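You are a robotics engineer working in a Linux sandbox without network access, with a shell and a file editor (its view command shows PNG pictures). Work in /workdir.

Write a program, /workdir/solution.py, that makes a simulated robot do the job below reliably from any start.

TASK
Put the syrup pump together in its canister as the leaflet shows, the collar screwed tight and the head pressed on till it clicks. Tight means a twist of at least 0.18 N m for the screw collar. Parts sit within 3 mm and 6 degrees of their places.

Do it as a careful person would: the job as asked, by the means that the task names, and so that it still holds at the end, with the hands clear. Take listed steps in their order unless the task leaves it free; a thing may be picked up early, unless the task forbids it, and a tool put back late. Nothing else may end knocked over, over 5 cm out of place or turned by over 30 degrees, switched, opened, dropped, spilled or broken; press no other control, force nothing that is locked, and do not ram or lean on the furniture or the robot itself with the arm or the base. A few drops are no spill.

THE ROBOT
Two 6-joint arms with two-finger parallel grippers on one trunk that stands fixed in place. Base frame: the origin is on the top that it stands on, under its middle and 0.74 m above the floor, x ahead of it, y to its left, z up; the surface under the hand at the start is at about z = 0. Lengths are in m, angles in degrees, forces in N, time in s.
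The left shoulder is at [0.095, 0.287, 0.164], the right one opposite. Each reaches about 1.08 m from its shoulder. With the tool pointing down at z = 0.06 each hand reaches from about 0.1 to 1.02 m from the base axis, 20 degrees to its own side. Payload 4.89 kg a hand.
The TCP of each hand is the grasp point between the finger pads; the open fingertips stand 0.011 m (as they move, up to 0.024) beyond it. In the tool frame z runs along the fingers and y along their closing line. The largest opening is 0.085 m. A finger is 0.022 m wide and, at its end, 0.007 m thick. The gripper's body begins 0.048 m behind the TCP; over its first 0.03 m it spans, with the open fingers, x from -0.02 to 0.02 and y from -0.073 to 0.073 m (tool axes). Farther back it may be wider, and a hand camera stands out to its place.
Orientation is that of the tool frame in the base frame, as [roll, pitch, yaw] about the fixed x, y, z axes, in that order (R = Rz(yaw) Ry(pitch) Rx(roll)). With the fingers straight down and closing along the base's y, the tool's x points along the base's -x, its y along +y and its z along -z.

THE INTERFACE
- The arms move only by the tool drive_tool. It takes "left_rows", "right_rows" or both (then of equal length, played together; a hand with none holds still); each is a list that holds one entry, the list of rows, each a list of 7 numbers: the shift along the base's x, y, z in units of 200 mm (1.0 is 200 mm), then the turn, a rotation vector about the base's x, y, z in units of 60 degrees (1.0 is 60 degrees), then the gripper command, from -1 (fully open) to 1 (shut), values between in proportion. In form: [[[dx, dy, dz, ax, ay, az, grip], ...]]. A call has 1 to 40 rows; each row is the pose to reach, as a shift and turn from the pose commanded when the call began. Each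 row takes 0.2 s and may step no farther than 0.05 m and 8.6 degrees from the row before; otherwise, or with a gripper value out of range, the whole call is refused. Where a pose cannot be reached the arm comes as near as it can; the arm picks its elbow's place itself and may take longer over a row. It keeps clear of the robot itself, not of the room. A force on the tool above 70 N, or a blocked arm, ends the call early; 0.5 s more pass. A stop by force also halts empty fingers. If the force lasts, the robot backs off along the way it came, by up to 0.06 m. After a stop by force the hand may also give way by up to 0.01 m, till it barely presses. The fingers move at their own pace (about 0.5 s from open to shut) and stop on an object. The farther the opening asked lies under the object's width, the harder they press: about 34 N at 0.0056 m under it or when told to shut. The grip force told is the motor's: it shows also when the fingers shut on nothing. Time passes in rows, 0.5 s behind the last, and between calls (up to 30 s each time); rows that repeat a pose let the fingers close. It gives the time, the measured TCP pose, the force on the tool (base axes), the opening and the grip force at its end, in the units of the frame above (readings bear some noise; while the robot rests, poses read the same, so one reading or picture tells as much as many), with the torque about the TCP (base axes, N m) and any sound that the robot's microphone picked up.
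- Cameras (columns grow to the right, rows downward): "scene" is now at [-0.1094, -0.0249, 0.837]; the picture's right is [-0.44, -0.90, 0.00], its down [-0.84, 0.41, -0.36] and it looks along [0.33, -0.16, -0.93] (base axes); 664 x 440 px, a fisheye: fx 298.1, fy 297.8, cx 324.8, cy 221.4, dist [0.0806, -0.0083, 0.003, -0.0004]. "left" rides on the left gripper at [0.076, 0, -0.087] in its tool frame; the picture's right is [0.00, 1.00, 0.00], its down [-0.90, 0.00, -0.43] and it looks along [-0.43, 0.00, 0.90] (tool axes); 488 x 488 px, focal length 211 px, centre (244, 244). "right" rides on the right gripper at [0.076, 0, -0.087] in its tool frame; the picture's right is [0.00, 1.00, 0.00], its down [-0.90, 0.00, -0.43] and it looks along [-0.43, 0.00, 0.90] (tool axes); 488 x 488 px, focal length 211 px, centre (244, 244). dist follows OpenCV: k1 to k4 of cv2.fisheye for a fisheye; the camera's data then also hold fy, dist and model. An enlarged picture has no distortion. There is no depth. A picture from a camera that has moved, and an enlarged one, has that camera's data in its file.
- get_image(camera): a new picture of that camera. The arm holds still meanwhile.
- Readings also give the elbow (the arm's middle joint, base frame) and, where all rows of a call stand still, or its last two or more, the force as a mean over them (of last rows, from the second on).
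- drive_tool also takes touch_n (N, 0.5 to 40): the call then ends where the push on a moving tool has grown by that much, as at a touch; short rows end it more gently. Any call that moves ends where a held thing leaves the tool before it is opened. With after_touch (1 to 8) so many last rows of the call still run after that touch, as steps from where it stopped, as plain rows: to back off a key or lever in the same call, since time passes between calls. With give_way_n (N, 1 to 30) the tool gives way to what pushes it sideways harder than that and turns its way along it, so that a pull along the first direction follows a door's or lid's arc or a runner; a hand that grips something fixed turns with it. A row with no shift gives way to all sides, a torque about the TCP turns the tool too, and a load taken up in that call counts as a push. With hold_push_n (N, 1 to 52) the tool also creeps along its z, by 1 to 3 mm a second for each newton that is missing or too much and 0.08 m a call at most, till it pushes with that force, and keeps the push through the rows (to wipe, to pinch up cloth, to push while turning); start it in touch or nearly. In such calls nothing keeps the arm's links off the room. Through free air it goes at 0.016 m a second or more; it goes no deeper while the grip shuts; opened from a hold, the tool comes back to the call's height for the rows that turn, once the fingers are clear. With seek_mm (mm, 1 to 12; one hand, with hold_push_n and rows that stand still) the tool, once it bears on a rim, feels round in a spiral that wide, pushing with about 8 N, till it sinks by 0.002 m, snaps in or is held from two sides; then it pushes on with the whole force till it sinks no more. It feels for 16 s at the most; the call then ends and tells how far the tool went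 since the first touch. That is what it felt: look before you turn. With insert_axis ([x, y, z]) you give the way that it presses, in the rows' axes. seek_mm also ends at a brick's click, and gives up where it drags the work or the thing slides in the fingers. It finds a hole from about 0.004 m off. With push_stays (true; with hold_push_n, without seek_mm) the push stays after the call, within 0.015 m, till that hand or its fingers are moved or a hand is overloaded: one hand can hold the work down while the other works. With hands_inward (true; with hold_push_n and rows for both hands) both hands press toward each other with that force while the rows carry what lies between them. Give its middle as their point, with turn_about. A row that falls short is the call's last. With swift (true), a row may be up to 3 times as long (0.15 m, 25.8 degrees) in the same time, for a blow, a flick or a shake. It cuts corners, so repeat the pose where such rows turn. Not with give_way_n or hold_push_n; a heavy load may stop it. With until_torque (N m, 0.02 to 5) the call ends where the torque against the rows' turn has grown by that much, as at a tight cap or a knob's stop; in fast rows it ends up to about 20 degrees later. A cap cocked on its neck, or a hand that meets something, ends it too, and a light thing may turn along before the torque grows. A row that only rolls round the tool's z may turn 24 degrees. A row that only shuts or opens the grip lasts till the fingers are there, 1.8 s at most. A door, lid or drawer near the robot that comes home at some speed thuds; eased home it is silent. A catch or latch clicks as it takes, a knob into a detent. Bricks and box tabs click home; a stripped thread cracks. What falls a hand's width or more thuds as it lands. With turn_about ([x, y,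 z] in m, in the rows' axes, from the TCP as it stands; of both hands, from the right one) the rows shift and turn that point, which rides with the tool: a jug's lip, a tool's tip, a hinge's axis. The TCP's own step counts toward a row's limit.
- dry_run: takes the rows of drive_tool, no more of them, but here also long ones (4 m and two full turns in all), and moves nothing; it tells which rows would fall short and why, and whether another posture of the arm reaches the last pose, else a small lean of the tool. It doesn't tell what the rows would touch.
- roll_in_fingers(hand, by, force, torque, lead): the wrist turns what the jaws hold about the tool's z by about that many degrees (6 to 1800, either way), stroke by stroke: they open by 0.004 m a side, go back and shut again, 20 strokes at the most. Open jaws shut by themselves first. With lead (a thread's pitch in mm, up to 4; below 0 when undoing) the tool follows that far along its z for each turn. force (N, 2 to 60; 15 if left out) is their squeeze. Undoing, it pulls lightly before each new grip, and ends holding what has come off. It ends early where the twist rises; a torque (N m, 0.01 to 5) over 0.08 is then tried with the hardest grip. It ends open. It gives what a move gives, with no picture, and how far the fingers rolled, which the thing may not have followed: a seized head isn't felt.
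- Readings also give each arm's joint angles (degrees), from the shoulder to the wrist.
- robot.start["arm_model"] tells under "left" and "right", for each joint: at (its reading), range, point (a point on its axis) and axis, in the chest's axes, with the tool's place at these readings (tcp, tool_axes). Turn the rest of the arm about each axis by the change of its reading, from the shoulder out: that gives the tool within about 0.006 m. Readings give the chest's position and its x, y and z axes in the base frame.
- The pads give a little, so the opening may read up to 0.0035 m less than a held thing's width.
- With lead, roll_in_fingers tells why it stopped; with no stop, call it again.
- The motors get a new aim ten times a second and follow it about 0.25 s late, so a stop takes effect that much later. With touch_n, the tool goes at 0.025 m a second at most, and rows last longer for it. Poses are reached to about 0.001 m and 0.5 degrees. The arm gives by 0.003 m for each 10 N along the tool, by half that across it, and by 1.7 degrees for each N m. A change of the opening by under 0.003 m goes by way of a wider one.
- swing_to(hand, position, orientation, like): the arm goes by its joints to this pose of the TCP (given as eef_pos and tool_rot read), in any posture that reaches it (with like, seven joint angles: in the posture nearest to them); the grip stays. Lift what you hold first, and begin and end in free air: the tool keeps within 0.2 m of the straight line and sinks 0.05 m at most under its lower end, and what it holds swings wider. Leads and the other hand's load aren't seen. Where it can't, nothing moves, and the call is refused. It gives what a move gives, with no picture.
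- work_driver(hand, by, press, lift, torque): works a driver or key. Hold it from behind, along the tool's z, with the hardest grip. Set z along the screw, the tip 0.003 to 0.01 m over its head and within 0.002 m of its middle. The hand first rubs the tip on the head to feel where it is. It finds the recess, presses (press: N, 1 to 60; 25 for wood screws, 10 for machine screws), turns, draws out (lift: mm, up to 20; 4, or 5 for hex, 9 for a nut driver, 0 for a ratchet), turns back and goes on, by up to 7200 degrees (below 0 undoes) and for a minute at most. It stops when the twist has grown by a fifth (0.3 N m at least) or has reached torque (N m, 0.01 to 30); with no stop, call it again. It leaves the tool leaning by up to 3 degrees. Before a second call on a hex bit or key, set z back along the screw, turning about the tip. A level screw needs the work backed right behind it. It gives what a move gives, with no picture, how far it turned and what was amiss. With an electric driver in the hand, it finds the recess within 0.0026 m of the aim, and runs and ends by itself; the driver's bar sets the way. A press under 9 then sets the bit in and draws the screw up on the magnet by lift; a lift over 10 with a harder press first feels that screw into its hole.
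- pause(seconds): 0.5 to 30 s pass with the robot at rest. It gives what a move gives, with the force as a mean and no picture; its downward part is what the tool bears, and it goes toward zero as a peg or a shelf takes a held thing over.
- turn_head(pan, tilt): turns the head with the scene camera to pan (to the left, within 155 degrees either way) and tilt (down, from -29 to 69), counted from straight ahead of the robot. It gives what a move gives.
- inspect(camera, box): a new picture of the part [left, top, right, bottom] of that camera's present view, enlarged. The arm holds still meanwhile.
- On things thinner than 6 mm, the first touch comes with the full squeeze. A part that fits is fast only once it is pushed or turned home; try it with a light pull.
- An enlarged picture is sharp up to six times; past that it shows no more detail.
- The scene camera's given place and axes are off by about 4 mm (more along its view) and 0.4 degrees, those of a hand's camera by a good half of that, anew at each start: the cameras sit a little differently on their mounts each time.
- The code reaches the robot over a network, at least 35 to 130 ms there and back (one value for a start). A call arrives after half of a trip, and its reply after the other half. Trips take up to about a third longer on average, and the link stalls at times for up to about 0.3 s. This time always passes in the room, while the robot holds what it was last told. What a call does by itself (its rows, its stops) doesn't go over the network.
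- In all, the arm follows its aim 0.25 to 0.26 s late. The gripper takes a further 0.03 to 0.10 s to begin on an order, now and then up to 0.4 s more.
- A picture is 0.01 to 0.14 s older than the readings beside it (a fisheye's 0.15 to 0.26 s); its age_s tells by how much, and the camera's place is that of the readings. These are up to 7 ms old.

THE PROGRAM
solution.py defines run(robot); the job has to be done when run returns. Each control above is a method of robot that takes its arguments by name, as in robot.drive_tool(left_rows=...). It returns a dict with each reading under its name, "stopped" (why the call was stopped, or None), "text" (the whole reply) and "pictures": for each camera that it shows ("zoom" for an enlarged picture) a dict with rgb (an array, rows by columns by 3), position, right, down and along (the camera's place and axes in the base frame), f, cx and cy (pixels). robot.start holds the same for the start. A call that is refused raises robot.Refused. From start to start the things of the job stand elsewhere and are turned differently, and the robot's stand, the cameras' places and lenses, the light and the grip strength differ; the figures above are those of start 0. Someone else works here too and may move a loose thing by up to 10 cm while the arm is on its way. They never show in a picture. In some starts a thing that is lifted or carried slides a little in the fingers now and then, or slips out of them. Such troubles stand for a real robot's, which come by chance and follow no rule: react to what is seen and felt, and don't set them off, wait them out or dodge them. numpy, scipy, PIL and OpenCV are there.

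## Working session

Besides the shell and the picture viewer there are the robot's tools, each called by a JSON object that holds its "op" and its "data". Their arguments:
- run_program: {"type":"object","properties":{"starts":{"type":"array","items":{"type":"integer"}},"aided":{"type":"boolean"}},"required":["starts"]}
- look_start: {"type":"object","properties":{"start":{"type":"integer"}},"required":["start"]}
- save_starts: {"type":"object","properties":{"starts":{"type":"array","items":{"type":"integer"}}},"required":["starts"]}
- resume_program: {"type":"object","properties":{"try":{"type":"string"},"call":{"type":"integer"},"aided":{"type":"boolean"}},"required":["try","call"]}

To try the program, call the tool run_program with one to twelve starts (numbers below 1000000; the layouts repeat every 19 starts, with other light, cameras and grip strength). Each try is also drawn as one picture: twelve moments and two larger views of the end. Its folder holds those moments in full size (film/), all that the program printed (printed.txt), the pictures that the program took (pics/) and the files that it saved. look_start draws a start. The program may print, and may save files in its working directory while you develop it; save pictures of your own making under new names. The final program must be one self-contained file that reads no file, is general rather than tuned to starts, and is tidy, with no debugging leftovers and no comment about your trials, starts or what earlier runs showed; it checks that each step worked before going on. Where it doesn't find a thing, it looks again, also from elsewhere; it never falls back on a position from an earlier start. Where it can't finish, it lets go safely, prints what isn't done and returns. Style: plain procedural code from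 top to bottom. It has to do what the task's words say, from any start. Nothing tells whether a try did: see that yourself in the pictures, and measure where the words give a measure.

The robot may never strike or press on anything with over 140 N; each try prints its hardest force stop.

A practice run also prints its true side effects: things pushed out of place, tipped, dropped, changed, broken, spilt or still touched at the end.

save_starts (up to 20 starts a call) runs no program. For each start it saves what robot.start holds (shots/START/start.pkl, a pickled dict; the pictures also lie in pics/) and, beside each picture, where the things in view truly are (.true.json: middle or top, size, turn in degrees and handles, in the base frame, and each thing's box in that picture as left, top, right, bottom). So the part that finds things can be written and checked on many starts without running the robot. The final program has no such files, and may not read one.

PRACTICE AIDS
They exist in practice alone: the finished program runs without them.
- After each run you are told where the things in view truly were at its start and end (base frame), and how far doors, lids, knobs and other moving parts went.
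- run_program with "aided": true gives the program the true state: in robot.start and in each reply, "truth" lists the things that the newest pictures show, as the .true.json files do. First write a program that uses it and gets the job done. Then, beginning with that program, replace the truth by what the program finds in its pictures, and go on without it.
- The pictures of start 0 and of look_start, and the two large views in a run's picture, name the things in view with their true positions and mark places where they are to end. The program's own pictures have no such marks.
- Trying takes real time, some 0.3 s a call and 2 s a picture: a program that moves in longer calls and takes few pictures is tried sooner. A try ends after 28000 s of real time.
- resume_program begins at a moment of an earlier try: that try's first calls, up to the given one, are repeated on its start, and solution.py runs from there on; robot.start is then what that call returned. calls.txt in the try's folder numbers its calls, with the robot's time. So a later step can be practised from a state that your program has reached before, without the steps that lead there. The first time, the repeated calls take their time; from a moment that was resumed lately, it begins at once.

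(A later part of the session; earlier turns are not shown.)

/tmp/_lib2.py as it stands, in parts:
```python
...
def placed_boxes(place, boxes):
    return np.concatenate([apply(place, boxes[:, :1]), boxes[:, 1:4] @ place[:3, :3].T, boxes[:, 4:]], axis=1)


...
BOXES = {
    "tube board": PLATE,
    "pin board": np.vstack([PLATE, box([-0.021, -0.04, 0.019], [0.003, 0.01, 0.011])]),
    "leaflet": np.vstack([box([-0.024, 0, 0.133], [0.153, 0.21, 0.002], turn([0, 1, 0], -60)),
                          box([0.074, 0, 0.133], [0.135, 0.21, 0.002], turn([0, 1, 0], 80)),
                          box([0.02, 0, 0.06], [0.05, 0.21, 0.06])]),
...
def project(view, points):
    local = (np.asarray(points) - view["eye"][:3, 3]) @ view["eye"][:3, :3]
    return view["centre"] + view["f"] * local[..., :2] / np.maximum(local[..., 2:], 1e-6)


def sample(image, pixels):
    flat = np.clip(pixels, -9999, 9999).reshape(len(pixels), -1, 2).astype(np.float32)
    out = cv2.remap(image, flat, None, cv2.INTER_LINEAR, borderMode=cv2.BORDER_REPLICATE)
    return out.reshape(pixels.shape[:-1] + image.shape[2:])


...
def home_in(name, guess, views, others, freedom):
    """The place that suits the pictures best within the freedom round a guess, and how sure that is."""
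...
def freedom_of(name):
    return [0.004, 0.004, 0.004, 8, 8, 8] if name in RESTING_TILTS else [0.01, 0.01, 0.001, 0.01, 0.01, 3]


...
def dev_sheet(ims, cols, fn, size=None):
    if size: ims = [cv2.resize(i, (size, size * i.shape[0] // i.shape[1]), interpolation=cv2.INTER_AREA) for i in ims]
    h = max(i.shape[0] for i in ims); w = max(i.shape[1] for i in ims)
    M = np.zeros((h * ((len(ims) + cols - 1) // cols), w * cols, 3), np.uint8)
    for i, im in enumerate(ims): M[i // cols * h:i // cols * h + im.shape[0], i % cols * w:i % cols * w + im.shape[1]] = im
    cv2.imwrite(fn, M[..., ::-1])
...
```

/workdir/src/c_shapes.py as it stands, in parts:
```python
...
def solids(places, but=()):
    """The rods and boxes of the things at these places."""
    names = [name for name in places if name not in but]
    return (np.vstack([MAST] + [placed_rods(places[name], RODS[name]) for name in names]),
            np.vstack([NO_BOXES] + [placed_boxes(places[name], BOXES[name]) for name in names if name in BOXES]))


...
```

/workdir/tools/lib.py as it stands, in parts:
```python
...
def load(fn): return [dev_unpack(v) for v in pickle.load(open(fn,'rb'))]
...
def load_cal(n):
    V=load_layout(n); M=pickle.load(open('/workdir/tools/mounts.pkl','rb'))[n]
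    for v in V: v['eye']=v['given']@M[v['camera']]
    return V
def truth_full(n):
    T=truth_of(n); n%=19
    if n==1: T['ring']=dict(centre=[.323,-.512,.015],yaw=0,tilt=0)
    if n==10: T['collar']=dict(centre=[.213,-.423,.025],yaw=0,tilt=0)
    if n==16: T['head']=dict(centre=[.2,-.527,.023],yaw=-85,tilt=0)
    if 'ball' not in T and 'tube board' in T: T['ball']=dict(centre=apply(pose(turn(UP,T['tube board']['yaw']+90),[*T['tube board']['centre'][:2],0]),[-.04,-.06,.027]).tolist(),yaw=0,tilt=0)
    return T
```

```bash
cd /workdir; cat src/dev_phys.py; cat tools/fake.py; cat /tmp/t4.py; cat /tmp/t5.py; ls runs tools; ls runs/011_start0
```

```text
def dev_cell(robot):
    cell = SimpleNamespace(robot=robot, readings=dict(robot.start), held={}, asked={h: FULL_OPENING for h in SIDE}, far=0.76)
    cell.mount = {h: np.linalg.inv(tool_pose(cell, h)) @ camera_pose(robot.get_image(camera=h)["pictures"][h]) for h in SIDE}
    if "left" not in robot.start["pictures"] or "right" not in robot.start["pictures"]:
        robot.start["pictures"] = {h: robot.get_image(camera=h)["pictures"][h] for h in SIDE}
    st = lambda t, r: pose(Rotation.from_rotvec(r, degrees=True).as_matrix(), np.array(t) / 1000)
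    cell.mount_error = {"left": st([2.99,1.2,4.17],[-.06,-.05,-.03]), "right": st([-3.93,-2.15,1.04],[-.14,.01,.14])}
    cell.places = {"canister": pose(turn(UP, 105), [.3718, .0495, 0]), "barrel": along([56.45, -8.78, 4.43], [.3098, .1895, .010]),
        "plunger": along([.5, -57, -5], [.4617, .197, .012]), "ring": pose(position=[.4315, -.0703, 0]), "collar": pose(position=[.2475, -.198, .008]),
        "head": pose(turn(UP, 171), [.253, -.110, 0]), "spring": pose(position=[.131, .205, 0]), "ball": pose(position=[.3175, .2602, .02]),
        "tube board": pose(position=[.358, .32, 0]), "pin board": pose(turn(UP, -12), [.308, -.259, 0]), "leaflet": pose(turn(UP, -1), [.592, .103, 0])}
    return cell
LOOSE = [.005, .005, .005, 8, 8, 8]
def keep(tag, v): v["tag"] = tag; DEV["views"].append(dev_pack(v)); return v
def say(cell, hand, what, r=None):
    R = cell.readings
    extra = [l for l in (r["text"].split("\n") if r else []) if not l.startswith(("left", "right", "chest", "head pan", "time"))]
    print(f"{R['time']:.0f} {what}: pos {np.array(R[hand + '_eef_pos']) * 1000} F {R[hand + '_force']} T {R[hand + '_ft_torque']} w {R[hand + '_width']} gf {R[hand + '_gripper_force']}", extra or "")
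def truth(cell, *names):
    r = cell.robot.get_image(camera="scene")
    print("   truth", [(t["name"], t["centre"], t["yaw"], t["tilt"]) for t in r.get("truth", []) if any(n in t["name"] for n in names)])
def grip_in_part(h, depth, width, theta, phi):
    R = turn(UP, phi) @ turn([0, 1, 0], theta) @ POINT_DOWN
    return pose(R, h * UP - (fingertip(width) - depth) * R[..., 2])
def dev_pick(cell, hand, name, h, depth, width, thetas, seat, refit=True, phis=range(0, 360, 10), squeeze=0):
    best = None; op = round(width + 0.012, 3)
    P = cell.places[name]
    if refit:
        go_to_see(cell, hand, middle_of(name, P), [0.2, 0.25, 0.3], [20, 10, 30], but=[name]); v1 = keep(name, look(cell, hand, middle_of(name, P), height_of(name) * 1.2 + (.13 if name == "head" else .04)))
        e1 = v1["eye"][:3, 3] - P[:3, 3]
        go_to_see(cell, hand, middle_of(name, P), [0.2, 0.25, 0.3], [35, 25, 45, 10], but=[name], suits=lambda e: angle_between(e - P[:3, 3], e1) > 35); v2 = keep(name, look(cell, hand, middle_of(name, P), height_of(name) * 1.2 + (.13 if name == "head" else .04)))
        Q, a = fit(name, P, [v1, v2], solids(cell.places, [name]), [.003, .002, .001, .001], LOOSE if name != "spring" else [.002, .002, .0003, .1, .1, .1]); print(name, "fit", dev_pose(Q), round(a, 2)); P = cell.places[name] = Q if name != "ball" else pose(position=middle_of(name, Q) - .007 * UP)
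    for th in thetas:
        for ph in phis:
            G = grip_in_part(h, depth, width, th, ph); T = P @ G
            if T[2, 2] > -0.5: continue
            way = T @ pose(position=np.outer([0, .02, .04, .06], -UP)); q = joints_for(hand, way)
            if arm_gap(cell, hand, q, hand_spheres(op), other_arm(cell, hand)) < 0.01: continue
            g = room_gap(cell, carried_spheres(way, hand_spheres(op)), [name]).min()
            sc = min(g, 0.006) * 1000 - abs(abs(th) - abs(thetas[0])) / 20 - abs(T[2, 1]) * 10 - np.linalg.norm((q[0] - joints_now(cell, hand)) * JOINT_WEIGHT) / 200
            if best is None or sc > best[0]:
                if dev_yaw(cell, hand, np.linalg.inv(G), seat, op, name) is not None: best = (sc, g, th, ph, T)
    print("pick", name, best[:4]); T = best[4]
    set_opening(cell, hand, op); travel(cell, hand, T @ pose(position=-0.06 * UP)); glide(cell, hand, T @ pose(position=-0.025 * UP)); settle(cell, hand, T @ pose(position=-0.025 * UP))
    say(cell, hand, "down", glide(cell, hand, T, touch_n=6)); settle(cell, hand, T)
    set_opening(cell, hand, squeeze); say(cell, hand, "shut")
    cell.held[hand] = (name, np.linalg.inv(tool_pose(cell, hand)) @ cell.places.pop(name))
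    say(cell, hand, "lift", glide(cell, hand, shifted(T, 0.07 * UP)))
def dev_yaw(cell, hand, inhand, seat, op, name):
    best = None
    for yaw in range(0, 360, 10) if name != "head" else [0]:
        T = cell.places["canister"] @ pose(turn(UP, yaw), seat * UP) @ np.linalg.inv(inhand)
        way = pose(position=np.outer([0, .05, .1], UP)) @ T; q = joints_for(hand, way)
        g = arm_gap(cell, hand, q, hand_spheres(op))
        if g < 0.01: continue
        g = min(g, room_gap(cell, carried_spheres(way, hand_spheres(op)), ["canister", "barrel", "plunger", "collar", "ring"]).min())
        sc = min(g, .04) * 1000 - abs(q[0, 4] - 90) / 10 - abs(q[0, 5]) / 50
        if g > .01 and (best is None or sc > best[0]): best = (sc, yaw)
def dev_hover(cell, hand, seat, top, target, lean=65):
    name, inhand = cell.held[hand]; o = OTHER[hand]; C = cell.places["canister"]
    yaw = dev_yaw(cell, hand, inhand, seat, opening_now(cell, hand), name)
    P = C @ pose(turn(UP, yaw), (top + 0.03) * UP); T = P @ np.linalg.inv(inhand)
    travel(cell, hand, T)
    sw = np.vstack([body_spheres(hand, joints_for(hand, shifted(T, -d * UP)), hand_spheres(0.07)) for d in (0, top + .03 - seat)])
    pt = apply(C, (top + 0.025) * UP); own = eye_pose(cell, hand, T)[:3, 3]; hb = placed_boxes(T, hand_boxes(opening_now(cell, hand)))
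    go_to_see(cell, o, pt, [0.2, 0.24], [lean, lean - 10, lean - 20], but=list(RODS)[:8], other=sw, suits=lambda e: angle_between(e - pt, own - pt) > 50 and abs(unit(e - pt) @ T[:3, 1]) < 0.75)
    P = tool_pose(cell, hand) @ inhand; sz = height_of(name) * 1.2 + (.13 if name == "head" else .04)
    vs = [keep("held " + name, look(cell, h, middle_of(name, P), sz)) for h in (hand, o)]
    Q, a = fit(name, P, vs, solids(cell.places), [.003, .002, .001, .001], LOOSE); print("held", name, dev_pose(P), "->", dev_pose(Q), round(a, 2))
    if name == "ball": Q = pose(P[:3, :3], middle_of(name, Q) - .007 * P[:3, 2])
    if name != "spring": cell.held[hand] = (name, np.linalg.inv(tool_pose(cell, hand)) @ Q)
    ws = [keep("under " + name, look(cell, h, apply(C, (top - .01) * UP), 0.08)) for h in (hand, o)]
    B, a = fit(target, cell.places[target], ws, solids({**cell.places, name: Q}, [target, "ball", "spring"]), [.004, .003, .002, .001, .001], LOOSE); print("target", target, dev_pose(B), round(a, 2))
    dev_sheet([dev_draw(v, [(name, Q)]) for v in vs] + [dev_draw(v, [(target, B)]) for v in ws], 4, f"hover_{name}.png")
    tip = apply(B, height_of(target) * UP)
    Tn = tool_pose(cell, hand); Pn = Tn @ cell.held[hand][1]
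    R = Rotation.align_vectors([UP], [Pn[:3, 2]])[0].as_matrix() @ Pn[:3, :3]
    return (lambda z, xy=tip[:2]: pose(R, [*xy, z]) @ np.linalg.inv(cell.held[hand][1])), tip
def dev_release(cell, hand, seat, extra=0.012):
    name, _ = cell.held.pop(hand); cell.asked[hand] = opening_now(cell, hand) + extra
    say(cell, hand, "open", drive(cell, hand, tool_pose(cell, hand)))
    T = tool_pose(cell, hand); glide(cell, hand, shifted(T @ pose(position=-0.05 * UP), 0.02 * UP))
    cell.places[name] = cell.places["canister"] @ pose(position=seat * UP)
    vs = [keep("after " + name, look(cell, h, apply(cell.places["canister"], 0.16 * UP), 0.1)) for h in SIDE]
    print("   truth", [(t["name"], t["centre"], t["yaw"], t["tilt"]) for t in cell.readings.get("truth", []) if "board" not in t["name"] and "leaf" not in t["name"]])
    dev_sheet([dev_draw(v, []) for v in vs], 2, f"after_{name}.png")
def park(cell, hand): travel(cell, hand, pose(POINT_DOWN, [0.42, 0.45 * SIDE[hand], 0.3]))
def peek(cell, hand, tag):
    pt = apply(cell.places["canister"], 0.158 * UP); park(cell, OTHER[hand]); go_to_see(cell, hand, pt, [0.15, 0.17], [0], but=list(RODS)[:8])
    dev_sheet([dev_draw(keep("peek " + tag, look(cell, hand, pt, 0.04)), [])], 1, f"peek_{tag}.png")
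    print("   truth", [(t["name"], t["centre"], t["yaw"], t["tilt"]) for t in cell.readings.get("truth", [])])
def run(robot):
    if "left_eef_pos" not in robot.start: robot.start.update(robot.pause(seconds=0.5))
    cell = dev_cell(robot)
    try: steps(cell)
    finally: pickle.dump(DEV["views"], open("views.pkl", "wb"))

def built(cell, *names):
    for n in names: cell.places[n] = cell.places["canister"] @ pose(position=dict(barrel=.028, ball=.078, spring=.092, plunger=.134, collar=.128, ring=.161)[n] * UP)
def show_off(cell, hand):
    name, ih = cell.held[hand]; o = OTHER[hand]; ims = []
    for k, (lean, roll, olean) in enumerate([(65, 0, 70), (65, 90, 70), (20, 0, 70), (20, 90, 70), (20, 45, 70)]):
        T = pose(turn([1, 0, 0], lean) @ turn(UP, roll) @ POINT_DOWN, [.3, -.08, .36]); travel(cell, hand, T); P = tool_pose(cell, hand) @ ih; pt = middle_of(name, P)
        if k == 0: go_to_see(cell, o, pt, [.2], [70, 65], suits=lambda e: unit(e - pt)[1] > .85)
        for h in (o, hand)[:2 if k == 0 else 1]:
            v = keep((name, tool_pose(cell, hand), ih), look(cell, h, apply(P, [.025 * (name == "head"), 0, .015]), .075 + .045 * (name == "head"))); ims.append(dev_draw(v, [(name, P)]))
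    dev_sheet(ims, 3, f"show_{name}.png"); park(cell, o)
# kinematic stand-in for the robot, to catch coding errors offline
import pickle,sys,numpy as np
from scipy.spatial.transform import Rotation
class Fake:
    class Refused(Exception): pass
    def __init__(s,M,start):
        s.M=M; s.start=pickle.load(open(f'/workdir/shots/{start}/start.pkl','rb')); s.r={k:v for k,v in s.start.items() if k!='pictures'}; s.pics=s.start['pictures']
        s.mount={h:np.linalg.inv(s.T(h))@M['camera_pose'](s.pics[h]) for h in('left','right')}
    def T(s,h): return s.M['pose'](Rotation.from_euler('xyz',s.r[h+'_tool_rot'],degrees=True).as_matrix(),s.r[h+'_eef_pos'])
    def drive_tool(s,**k):
        for h in('left','right'):
            if h+'_rows' in k:
                R=np.array(k[h+'_rows'][0]); assert len(R)<=40
                d=np.diff(np.vstack([np.zeros(7),R]),axis=0); assert np.linalg.norm(d[:,:3],axis=1).max()*.2<=.05 and np.linalg.norm(d[:,3:6],axis=1).max()*60<=8.6,d
                T=s.T(h); T[:3,3]+=R[-1,:3]*.2; T[:3,:3]=Rotation.from_rotvec(R[-1,3:6]*60,degrees=True).as_matrix()@T[:3,:3]
                s.r[h+'_eef_pos']=T[:3,3].tolist(); s.r[h+'_tool_rot']=Rotation.from_matrix(T[:3,:3]).as_euler('xyz',degrees=True).tolist()
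                s.r[h+'_joint angles']=np.insert(s.M['joints_for'](h,T)[0],2,0).tolist(); s.r[h+'_width']=max((1-R[-1,6])/2*.085,.012); s.r['time']+=len(R)*.2+.6
        return dict(s.r,pictures={})
    def pic(s,h):
        E=s.T(h)@s.mount[h]; return dict(s.pics[h],position=E[:3,3],right=E[:3,0],down=E[:3,1],along=E[:3,2],rgb=np.zeros((488,488,3),np.uint8))
    def get_image(s,camera): return dict(stopped=None,text='',pictures={camera:s.pic(camera) if camera!='scene' else s.pics['scene']})
    def inspect(s,camera,box):
        p=s.pic(camera); z=488/(box[2]-box[0]); return dict(stopped=None,text='',pictures=dict(zoom=dict(p,f=p['f']*z,cx=(244-box[0])*z,cy=(244-box[1])*z)))
    def __getattr__(s,n): return lambda **k: dict(s.r,pictures={})
if __name__=='__main__':
    import os; M={}; exec(compile(open('/workdir/solution.py').read(),'/workdir/solution.py','exec'),M); os.makedirs('/tmp/fk',exist_ok=True); os.chdir('/tmp/fk'); M['run'](Fake(M,int(sys.argv[1])))
import sys; sys.path.insert(0,'/workdir/tools'); from lib import *
cv2.setNumThreads(1)
for n in map(int,sys.argv[1:]):
    V=load_cal(n)[:4]; T=truth_full(n); P={}; o=[]; t0=time.time()
    for name in MATERIAL:
        LOG.clear(); p,s=search(name,V,solids(P),(.05,-.7),(.72,.7))
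        if name=='ball': p,s=home_in(name,P['tube board']@pose(position=TEE),V,solids(P),freedom_of(name))
        if p is None: o.append(f'{name[:4]} NONE'); continue
        P[name]=p; c=apply(p,[.029*(name=='head'),0,height_of(name)/2]) if name not in BOXES else p[:3,3]
        e=np.linalg.norm((c-T[name]['centre'])[:2 if name in BOXES else 3])*1000 if name in T else -1
        m=middle_of(name,p); alt=max([l[2] for l in LOG if np.linalg.norm(l[4]-m)>.02]+[0]); alt2=max([l[2] for l in LOG if np.linalg.norm(l[4]-m)<=.02 and l[2]<round(s,2)]+[0])
        o.append(f'{name[:3]} {e:.0f}{"!" if e>5 else ""} {s*100:.0f}/{alt*100:.0f}/{alt2*100:.0f}')
    print(n,' | '.join(o),round(time.time()-t0),flush=True); pickle.dump(P,open(f'/tmp/P{n}.pkl','wb'))
import sys; sys.path.insert(0,'/workdir/tools'); from lib import *
cv2.setNumThreads(1)
for n in map(int,sys.argv[1:]):
    V=load_cal(n); P=pickle.load(open(f'/tmp/P{n}.pkl','rb')); T=truth_full(n); tee=apply(P['tube board'],TEE); t0=time.time()
    p,s=search_ball(V[:4],solids(P,['ball']),(.05,-.7),(.72,.7),tee); o=[f'ball {(p[:2,3]-tee[:2])*1000} {s:.2f}/{LOG[-1][2]:.2f}']; P['ball']=p
    W=[v for v in V if v['tag']=='ball']; ims=[]
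    if W: p,s=search_ball(W,solids(P,['ball']),tee-.03,tee+.03,tee); o.append(f'{(p[:2,3]-tee[:2])*1000} {s:.2f}'); P['ball']=p
    for name in RESTING_TILTS:
        W=[v for v in V if v['tag']==name]
        if not W: continue
        p,s=home_in(name,P[name],W,solids(P,[name]),freedom_of(name)); o.append(f'{name[:3]} {np.linalg.norm(middle_of(name,p)-middle_of(name,P[name]))*1000:.1f} {angle_between(p[:3,2],P[name][:3,2]):.0f} t{angle_between(p[:3,2],UP):.0f}/{T[name]["tilt"]} {s*100:.0f}'); P[name]=p
    print(n,'|'.join(o),round(time.time()-t0),flush=True); pickle.dump(P,open(f'/workdir/tools/P{n}.pkl','wb'))
runs:
002_start0
003_start0
004_start0
005_start0
006_start0
007_start0
007_start11
007_start13
008_start0
009_start0
010_start0
011_start0
012_start0
013_start0
013_start1
013_start10
013_start11
013_start2
013_start3
013_start4
013_start5
013_start6
013_start7
013_start8
013_start9
014_start12
014_start13
014_start14
014_start15
014_start16
014_start17
014_start18

tools:
P0.pkl
P1.pkl
P10.pkl
P11.pkl
P12.pkl
P13.pkl
P14.pkl
P15.pkl
P16.pkl
P17.pkl
P18.pkl
P2.pkl
P3.pkl
P4.pkl
P5.pkl
P6.pkl
P7.pkl
P8.pkl
P9.pkl
fake.py
lib.py
mont.py
mounts.pkl
shapefit.py
after_collar.png
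after_ring.png
calls.txt
film
film.png
held.pkl
hover_head.png
hover_ring.png
pics
printed.txt
show_head.png
solution.py
views.pkl
```

View /workdir/start0/pics/000_scene.png

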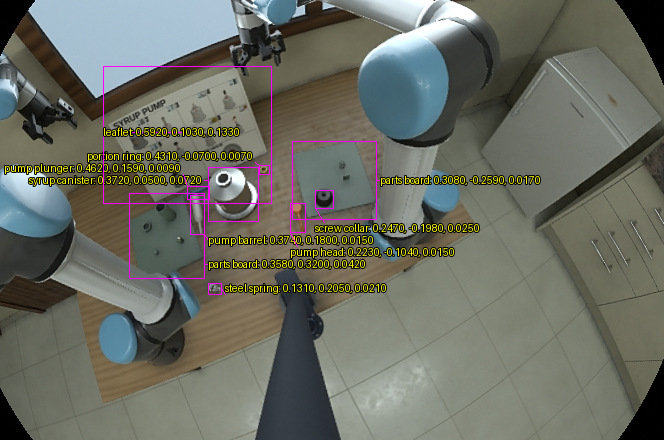

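```bash
cd /workdir; for r in 008 009 010 011 012; do echo == $r; cut -c1-330 runs/${r}_start0/printed.txt | grep -v truth | head -42; done | head -120; sed -n '/^def steps/,$p' runs/011_start0/solution.py
```

```text
== 008
collar fit pos [ 247.61 -198.42    6.65] z [-0.49 -0.03 57.29] 0.7
pick collar (np.float64(5.569622126443154), np.float64(0.008433124163392721), 0, 180)
223 down: pos [ 249.4 -197.7   33.7] F [0.1, -1.2, -0.2] T [-0.01, -0.01, 0.01] w 0.0675 gf 0.0 
229 shut: pos [ 247.2 -199.3   34. ] F [-0.1, 0.1, -0.3] T [-0.04, 0.0, -0.01] w 0.0535 gf 33.6 
231 lift: pos [ 246.2 -197.8  104.7] F [0.0, -0.2, 0.1] T [-0.04, 0.0, 0.02] w 0.0535 gf 34.3 
held collar pos [372.63  49.82 241.64] z [-0.1  -0.34 57.29] -> pos [374.23  51.48 242.39] z [-0.84 -1.14 57.28] 0.6
target plunger pos [371.97  48.2  132.36] z [ 0.11 -0.85 57.29] 0.69
277 in 0.17 -> 0.1703: pos [371.2  45.8 197. ] F [0.3, 0.1, 0.8] T [-0.03, 0.0, 0.0] w 0.0535 gf 33.6 
278 in 0.15 -> 0.1504: pos [369.3  45.9 177.1] F [0.5, -0.2, -0.7] T [-0.01, -0.04, 0.01] w 0.0535 gf 33.7 
280 in 0.14 -> 0.1426: pos [370.2  47.  169.3] F [-0.1, -0.5, 1.3] T [-0.03, 0.01, -0.02] w 0.0535 gf 33.8 ["stopped in row 4 (right hand): the force on the tool changed by as much as was asked; the commanded pose now lies on the row's line, as far along as the tool got"]
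282 pause: pos [370.2  47.  169.3] F [0.8, -0.5, -0.3] T [0.01, 0.01, 0.0] w 0.0535 gf 33.2 
341 roll: pos [372.8  50.5 167.7] F [0.0, -0.3, -0.6] T [-0.01, -0.03, -0.03] w 0.0672 gf 0.0 ['fingers rolled: 900.0', 'strokes: 7']
dict_keys(['stopped', 'text', 'time', 'left_eef_pos', 'left_tool_rot', 'left_force', 'left_mean force', 'left_ft_torque', 'left_width', 'left_gripper_force', 'left_joint angles', 'left_elbow', 'right_eef_pos', 'right_tool_rot', 'right_force', 'right_mean force', 'right_ft_torque', 'right_width', 'right_gripper_force', 'right_joi
342 open: pos [372.8  50.5 167.7] F [0.1, 0.2, 0.2] T [0.0, -0.02, -0.02] w 0.0751 gf 0.0 
== 009
358 roll: pos [372.4  49.6 166.1] F [-0.6, 0.3, -0.2] T [-0.01, -0.01, -0.01] w 0.067 gf 0.0 ['fingers rolled: 240.0', 'strokes: 3']
376 roll: pos [372.5  49.7 165.3] F [0.3, 0.7, -0.4] T [0.01, 0.0, 0.02] w 0.0668 gf 0.1 ['fingers rolled: 240.0', 'strokes: 3']
397 roll: pos [372.7  49.9 165.5] F [-0.9, 0.2, 0.6] T [0.02, -0.01, 0.0] w 0.0658 gf 0.1 ['fingers rolled: 34.0', 'strokes: 3', 'stopped: the twist at the wrist rose to the torque asked for']
_torque: [0.02, -0.01, 0.0]
right_width: 0.0658
right_gripper_force: 0.1
right_joint angles: [42.5, 13.0, 0.0, 102.8, 115.6, 89.6, -9.9]
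right_elbow: [0.1253, -0.3515, 0.5773]
chest position: [0.0, 0.0001, 0.1641]
chest axes: [[1.0, 0.0, 0.0], [0.0, 1.0, 0.0], [0.0, 0.0, 1.0]]
head pan, tilt: [-26.2, 68.8]
fingers rolled: 34.0
strokes: 3
stopped: the twist at the wrist rose to the torque asked for the twist at the wrist rose to the torque asked for
== 010
96.2 [0.04, 0.02, -0.01, 0.0] [-165.0, 65.0]
88.3 [0.03, 0.05, 0.05, -0.02] [-165.0, 57.0]
85.0 [0.04, 0.0, 0.0, -0.01] [-165.0, 54.0]
81.9 [0.01, -0.02, 0.01, -0.01] [-165.0, 51.0]
79.1 [0.0, 0.02, 0.0, -0.01] [-165.0, 48.0]
76.0 [0.03, 0.03, -0.01, -0.04] [-165.0, 45.0]
73.0 [0.01, 0.04, 0.0, 0.03] [-165.0, 42.0]
70.1 [0.04, 0.02, 0.02, 0.01] [-165.0, 39.0]
67.3 [-0.02, 0.01, -0.03, 0.04] [-165.0, 36.0]
64.2 [0.14, 0.11, 0.03, 0.0] [-165.0, 33.0]
61.4 [0.23, 0.18, 0.05, 0.05] [-165.0, 30.0]
58.5 [0.34, 0.22, 0.19, 0.21] [-165.0, 28.0]
55.5 [0.5, 0.24, 0.18, 0.03] [-165.0, 25.0]
52.6 [0.72, 0.41, 0.42, 0.47] [-165.0, 23.0]
49.8 [0.79, 0.81, 0.64, 0.46] [-166.0, 22.0]
47.3 [1.01, 0.21, 0.49, 0.25] [-167.0, 19.0]
47.4 [0.06, 0.54, 0.29, 0.37] [-168.0, 19.0]
445 open: pos [373.7  48.6 165.5] F [-0.2, -0.1, -0.7] T [-0.02, 0.02, 0.0] w 0.0728 gf 0.1 
Traceback (most recent call last):
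  File "solution.py", line 789, in run
    try: steps(cell)
         ~~~~~^^^^^^
  File "solution.py", line 813, in steps
    dev_pick(cell, h, "ring", 0.007, 0.004, 0.026, [0], 0.165)
    ~~~~~~~~^^^^^^^^^^^^^^^^^^^^^^^^^^^^^^^^^^^^^^^^^^^^^^^^^^
  File "solution.py", line 722, in dev_pick
    go_to_see(cell, hand, middle_of(name, P), [0.2, 0.25, 0.3], [20, 10, 30], but=[name]); v1 = keep(name, look(cell, hand, middle_of(name, P), height_of(name) * 1.2 + (.13 if name == "head" else .04)))
    ~~~~~~~~~^^^^^^^^^^^^^^^^^^^^^^^^^^^^^^^^^^^^^^^^^^^^^^^^^^^^^^^^^^^^^^^^^^^^^^^^^^^^
  File "solution.py", line 568, in go_to_see
    travel(cell, hand, goal)
    ~~~~~~^^^^^^^^^^^^^^^^^^
  File "solution.py", line 465, in travel
    route = find_route(cell, hand, joints)
  File "solution.py", line 416, in find_route
    raise RuntimeError(f"no free way for the {hand} arm")
RuntimeError: no free way for the right arm
== 011
398 open: pos [372.6  50.1 165.5] F [0.7, -0.4, 0.3] T [0.0, -0.03, 0.01] w 0.0855 gf 0.1 
ring fit pos [431.61 -69.67  -0.47] z [-0.3  -0.62 57.29] 0.82
pick ring (np.float64(3.157991851770055), np.float64(0.0034918229530447164), 0, 250)
421 down: pos [431.3 -68.8  27.9] F [0.4, 0.8, -0.5] T [0.0, -0.02, 0.03] w 0.0377 gf 0.0 
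426 shut: pos [431.7 -70.2  26. ] F [-0.4, -0.5, 0.4] T [-0.02, 0.03, -0.03] w 0.0239 gf 33.7 
428 lift: pos [430.8 -70.5  95. ] F [-0.1, -0.1, 0.4] T [0.0, 0.0, 0.02] w 0.0239 gf 33.4 
held ring pos [371.26  48.97 241.02] z [ 0.03 -0.2  57.3 ] -> pos [372.19  48.81 240.87] z [-1.06 -0.71 57.28] 0.71
target plunger pos [370.62  44.53 133.15] z [ 0.86  4.38 57.12] 0.58
445 in 0.1614: pos [371.  50. 188.] F [1.1, -0.7, 0.5] T [0.02, -0.05, -0.01] w 0.0239 gf 33.6 ["stopped in row 5 (right hand): the force on the tool changed by as much as was asked; the commanded pose now lies on the row's line, as far along as the tool got"]
446 open: pos [370.1  50.5 188. ] F [0.0, 0.2, -0.4] T [0.02, 0.0, -0.01] w 0.0366 gf 0.1 
head fit pos [ 252.08 -109.88   -0.05] z [ 0.24  0.87 57.29] 0.62
pick head (np.float64(5.509242069237857), np.float64(0.0060338161188595585), 0, 180)
467 down: pos [ 253.1 -109.3   35.5] F [-0.7, -0.4, 1.1] T [-0.01, 0.0, 0.0] w 0.0485 gf 0.0 
471 shut: pos [ 252.2 -109.2   35.6] F [-0.1, -0.3, -0.3] T [-0.01, -0.02, -0.03] w 0.0353 gf 33.3 
472 lift: pos [ 251.4 -109.7  105.6] F [-0.4, -0.2, -1.2] T [-0.01, -0.03, 0.01] w 0.0353 gf 33.9 
held head pos [372.55  49.96 240.35] z [-0.12  0.1  57.3 ] -> pos [373.04  49.96 240.3 ] z [-0.12  0.35 57.29] 0.68
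target plunger pos [372.36  50.69 135.33] z [ 0.85 -0.18 57.29] 0.6
== 012
[0.37 0.05 0.25]
516 d 4: pos [373.2  49.7 246.5] F [0.8, -0.4, -0.1] T [0.01, 0.02, 0.01] w 0.035 gf 33.8 
517 d 6: pos [373.6  50.6 244.3] F [-1.6, -0.2, -0.5] T [-0.01, 0.0, -0.01] w 0.035 gf 33.5 
518 d 8: pos [374.4  50.3 243.4] F [-0.6, 0.3, 1.4] T [-0.01, 0.03, 0.03] w 0.035 gf 33.6 
519 d 10: pos [374.2  50.4 241.8] F [-0.8, 0.2, 4.6] T [-0.02, -0.02, 0.04] w 0.035 gf 33.9 
519 d 12: pos [374.4  51.  239. ] F [-1.9, -1.7, 6.9] T [-0.06, 0.07, 0.03] w 0.035 gf 33.5 
520 d 14: pos [374.6  49.7 237.4] F [-2.4, -0.1, 12.5] T [0.01, 0.13, 0.05] w 0.035 gf 34.1 
521 d 16: pos [372.9  50.3 233.5] F [-0.5, -0.4, 8.8] T [-0.01, 0.06, 0.04] w 0.035 gf 33.4 ['heard: snap']
522 d 18: pos [373.9  50.1 233.4] F [-1.3, -1.1, 10.8] T [0.04, 0.06, -0.03] w 0.035 gf 34.0 
522 d 20: pos [373.3  49.6 232.8] F [-1.4, 0.2, 16.8] T [-0.04, 0.08, -0.02] w 0.035 gf 33.5 
523 d 22: pos [373.7  50.4 232.6] F [-3.8, -2.0, 26.3] T [-0.07, 0.13, 0.01] w 0.035 gf 33.9 
524 d 24: pos [375.5  51.6 228.7] F [-0.4, -0.3, 29.7] T [-0.04, -0.07, -0.01] w 0.035 gf 33.8 
525 d 26: pos [374.7  49.9 223.7] F [1.7, 0.3, 29.3] T [0.0, -0.07, 0.03] w 0.0351 gf 33.6 
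525 d 28: pos [373.6  50.9 222.3] F [2.3, -0.6, 29.4] T [0.05, -0.21, 0.01] w 0.0351 gf 33.9 
526 d 30: pos [373.7  50.5 220.1] F [0.8, 1.8, 30.5] T [0.01, -0.13, 0.01] w 0.0345 gf 33.3 
527 d 32: pos [374.   49.9 218.3] F [1.6, 0.3, 30.3] T [0.07, -0.12, 0.01] w 0.0345 gf 33.1 
528 d 34: pos [374.4  50.3 216.9] F [0.2, -0.5, 29.3] T [0.0, -0.11, 0.01] w 0.0345 gf 33.6 
528 d 36: pos [372.1  49.5 209. ] F [-0.1, -0.7, 18.8] T [0.0, 0.02, -0.02] w 0.0363 gf 29.3 
529 d 38: pos [373.6  50.1 208.7] F [-0.9, -0.3, 12.9] T [0.0, 0.03, 0.02] w 0.0363 gf 29.5 
530 d 40: pos [373.8  50.1 208.8] F [-1.6, -0.1, 10.0] T [-0.05, 0.02, 0.0] w 0.0363 gf 29.5 
531 d 42: pos [373.7  49.9 208.8] F [-0.1, 0.6, 11.0] T [0.01, 0.01, 0.0] w 0.0363 gf 29.6 
532 d 44: pos [374.4  51.2 208.7] F [-2.9, -1.1, 19.3] T [-0.04, 0.02, 0.02] w 0.0369 gf 29.9 
532 d 46: pos [374.4  51.  204.6] F [-1.8, -1.0, 17.5] T [0.01, 0.03, 0.01] w 0.0369 gf 28.1 
533 d 48: pos [373.8  49.2 202. ] F [-0.5, 1.5, 16.9] T [0.01, -0.02, 0.01] w 0.0369 gf 27.6 
534 d 50: pos [373.3  50.5 197.4] F [-1.9, -1.3, 10.6] T [-0.04, 0.0, 0.03] w 0.0369 gf 24.2 
534 d 52: pos [373.2  49.6 197.1] F [-2.5, 0.2, 10.6] T [0.04, 0.03, -0.01] w 0.0369 gf 24.4 
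535 d 54: pos [374.1  50.1 197.2] F [-3.9, -0.9, 11.1] T [0.0, 0.12, -0.02] w 0.0364 gf 24.7 
536 d 56: pos [373.8  49.9 196.8] F [-4.8, 1.1, 17.7] T [-0.02, 0.21, 0.0] w 0.0363 gf 24.9 
537 d 58: pos [373.7  50.  196.6] F [-6.6, -3.1, 30.1] T [-0.21, 0.42, -0.05] w 0.0363 gf 24.9 
538 d 60: pos [373.7  50.2 196.4] F [-8.3, -5.8, 42.7] T [-0.11, 0.48, 0.16] w 0.0355 gf 25.2 
def steps(cell):
    built(cell, "barrel", "ball", "spring", "plunger", "collar"); h = "right"; cell.asked[h] = 0.067
    cell.held[h] = ("collar", np.eye(4)); dev_release(cell, h, .1295, .02)
    yaw = [t["yaw"] for t in cell.readings["truth"] if "can" in t["name"]][0]; cell.places["canister"] = pose(turn(UP, yaw - 90), [.3725, .0495, 0])
    park(cell, "left")
    dev_pick(cell, h, "ring", 0.007, 0.004, 0.026, [0], 0.165)
    at, tip = dev_hover(cell, h, 0.165, 0.210, "plunger")
    glide(cell, h, at(0.215)); settle(cell, h, at(0.215)); r = glide(cell, h, at(0.155), touch_n=4); say(cell, h, f"in {(tool_pose(cell, h) @ cell.held[h][1])[2, 3]:.4f}", r)
    dev_release(cell, h, 0.1625, 0.012); park(cell, "left")
    dev_pick(cell, h, "head", 0.02, 0.008, 0.036, [0], 0.19, phis=[0, 180])
    show_off(cell, h)
    at, tip = dev_hover(cell, h, 0.19, 0.210, "plunger")
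    glide(cell, h, at(0.215)); settle(cell, h, at(0.215))
    pickle.dump(cell.held, open("held.pkl", "wb"))
```

```bash
cd /workdir; cat > /tmp/l1.py <<'E'
import sys; sys.path.insert(0,'/workdir/tools'); from lib import *
ims=[];lf=[]
for n in range(19):
    V=load_cal(n); P=pickle.load(open(f'/workdir/tools/P{n}.pkl','rb')); T=truth_full(n)
    W=[v for v in V if v['tag']=='label']
    m,x,y,z,half=placed_boxes(P['leaflet'],BOXES['leaflet'])[0]
    g=m+np.linspace(1,-1,230)[:,None,None]*half[0]*x+np.linspace(1,-1,316)[None,:,None]*half[1]*y
    lf.append(np.clip(sample(V[0]['rgb'],project(V[0],g)),0,255).astype(np.uint8))
    if not W: print(n,'no label view',T['canister']['yaw']-90); continue
    C,s=home_in('canister',P['canister'],W,solids(P,['canister']),freedom_of('canister'))
    a=np.radians(T['canister']['yaw']-90+np.arange(-75,75,.5)); z=np.arange(.115,.01,-.0005)
    g=np.stack(np.broadcast_arrays(C[0,3]+.055*np.cos(a),C[1,3]+.055*np.sin(a),z[:,None]),-1)
    im=np.clip(sample(W[0]['rgb'],project(W[0],g)),0,255).astype(np.uint8).copy(); im[::8,150]=0; cv2.putText(im,f'{n} {s:.2f}',(5,15),0,.5,(255,0,0)); ims.append(im)
dev_sheet(ims,5,'/tmp/a.png'); dev_sheet(lf,5,'/tmp/b.png')
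E
python3 /tmp/l1.py
```

```text
(no output)
```

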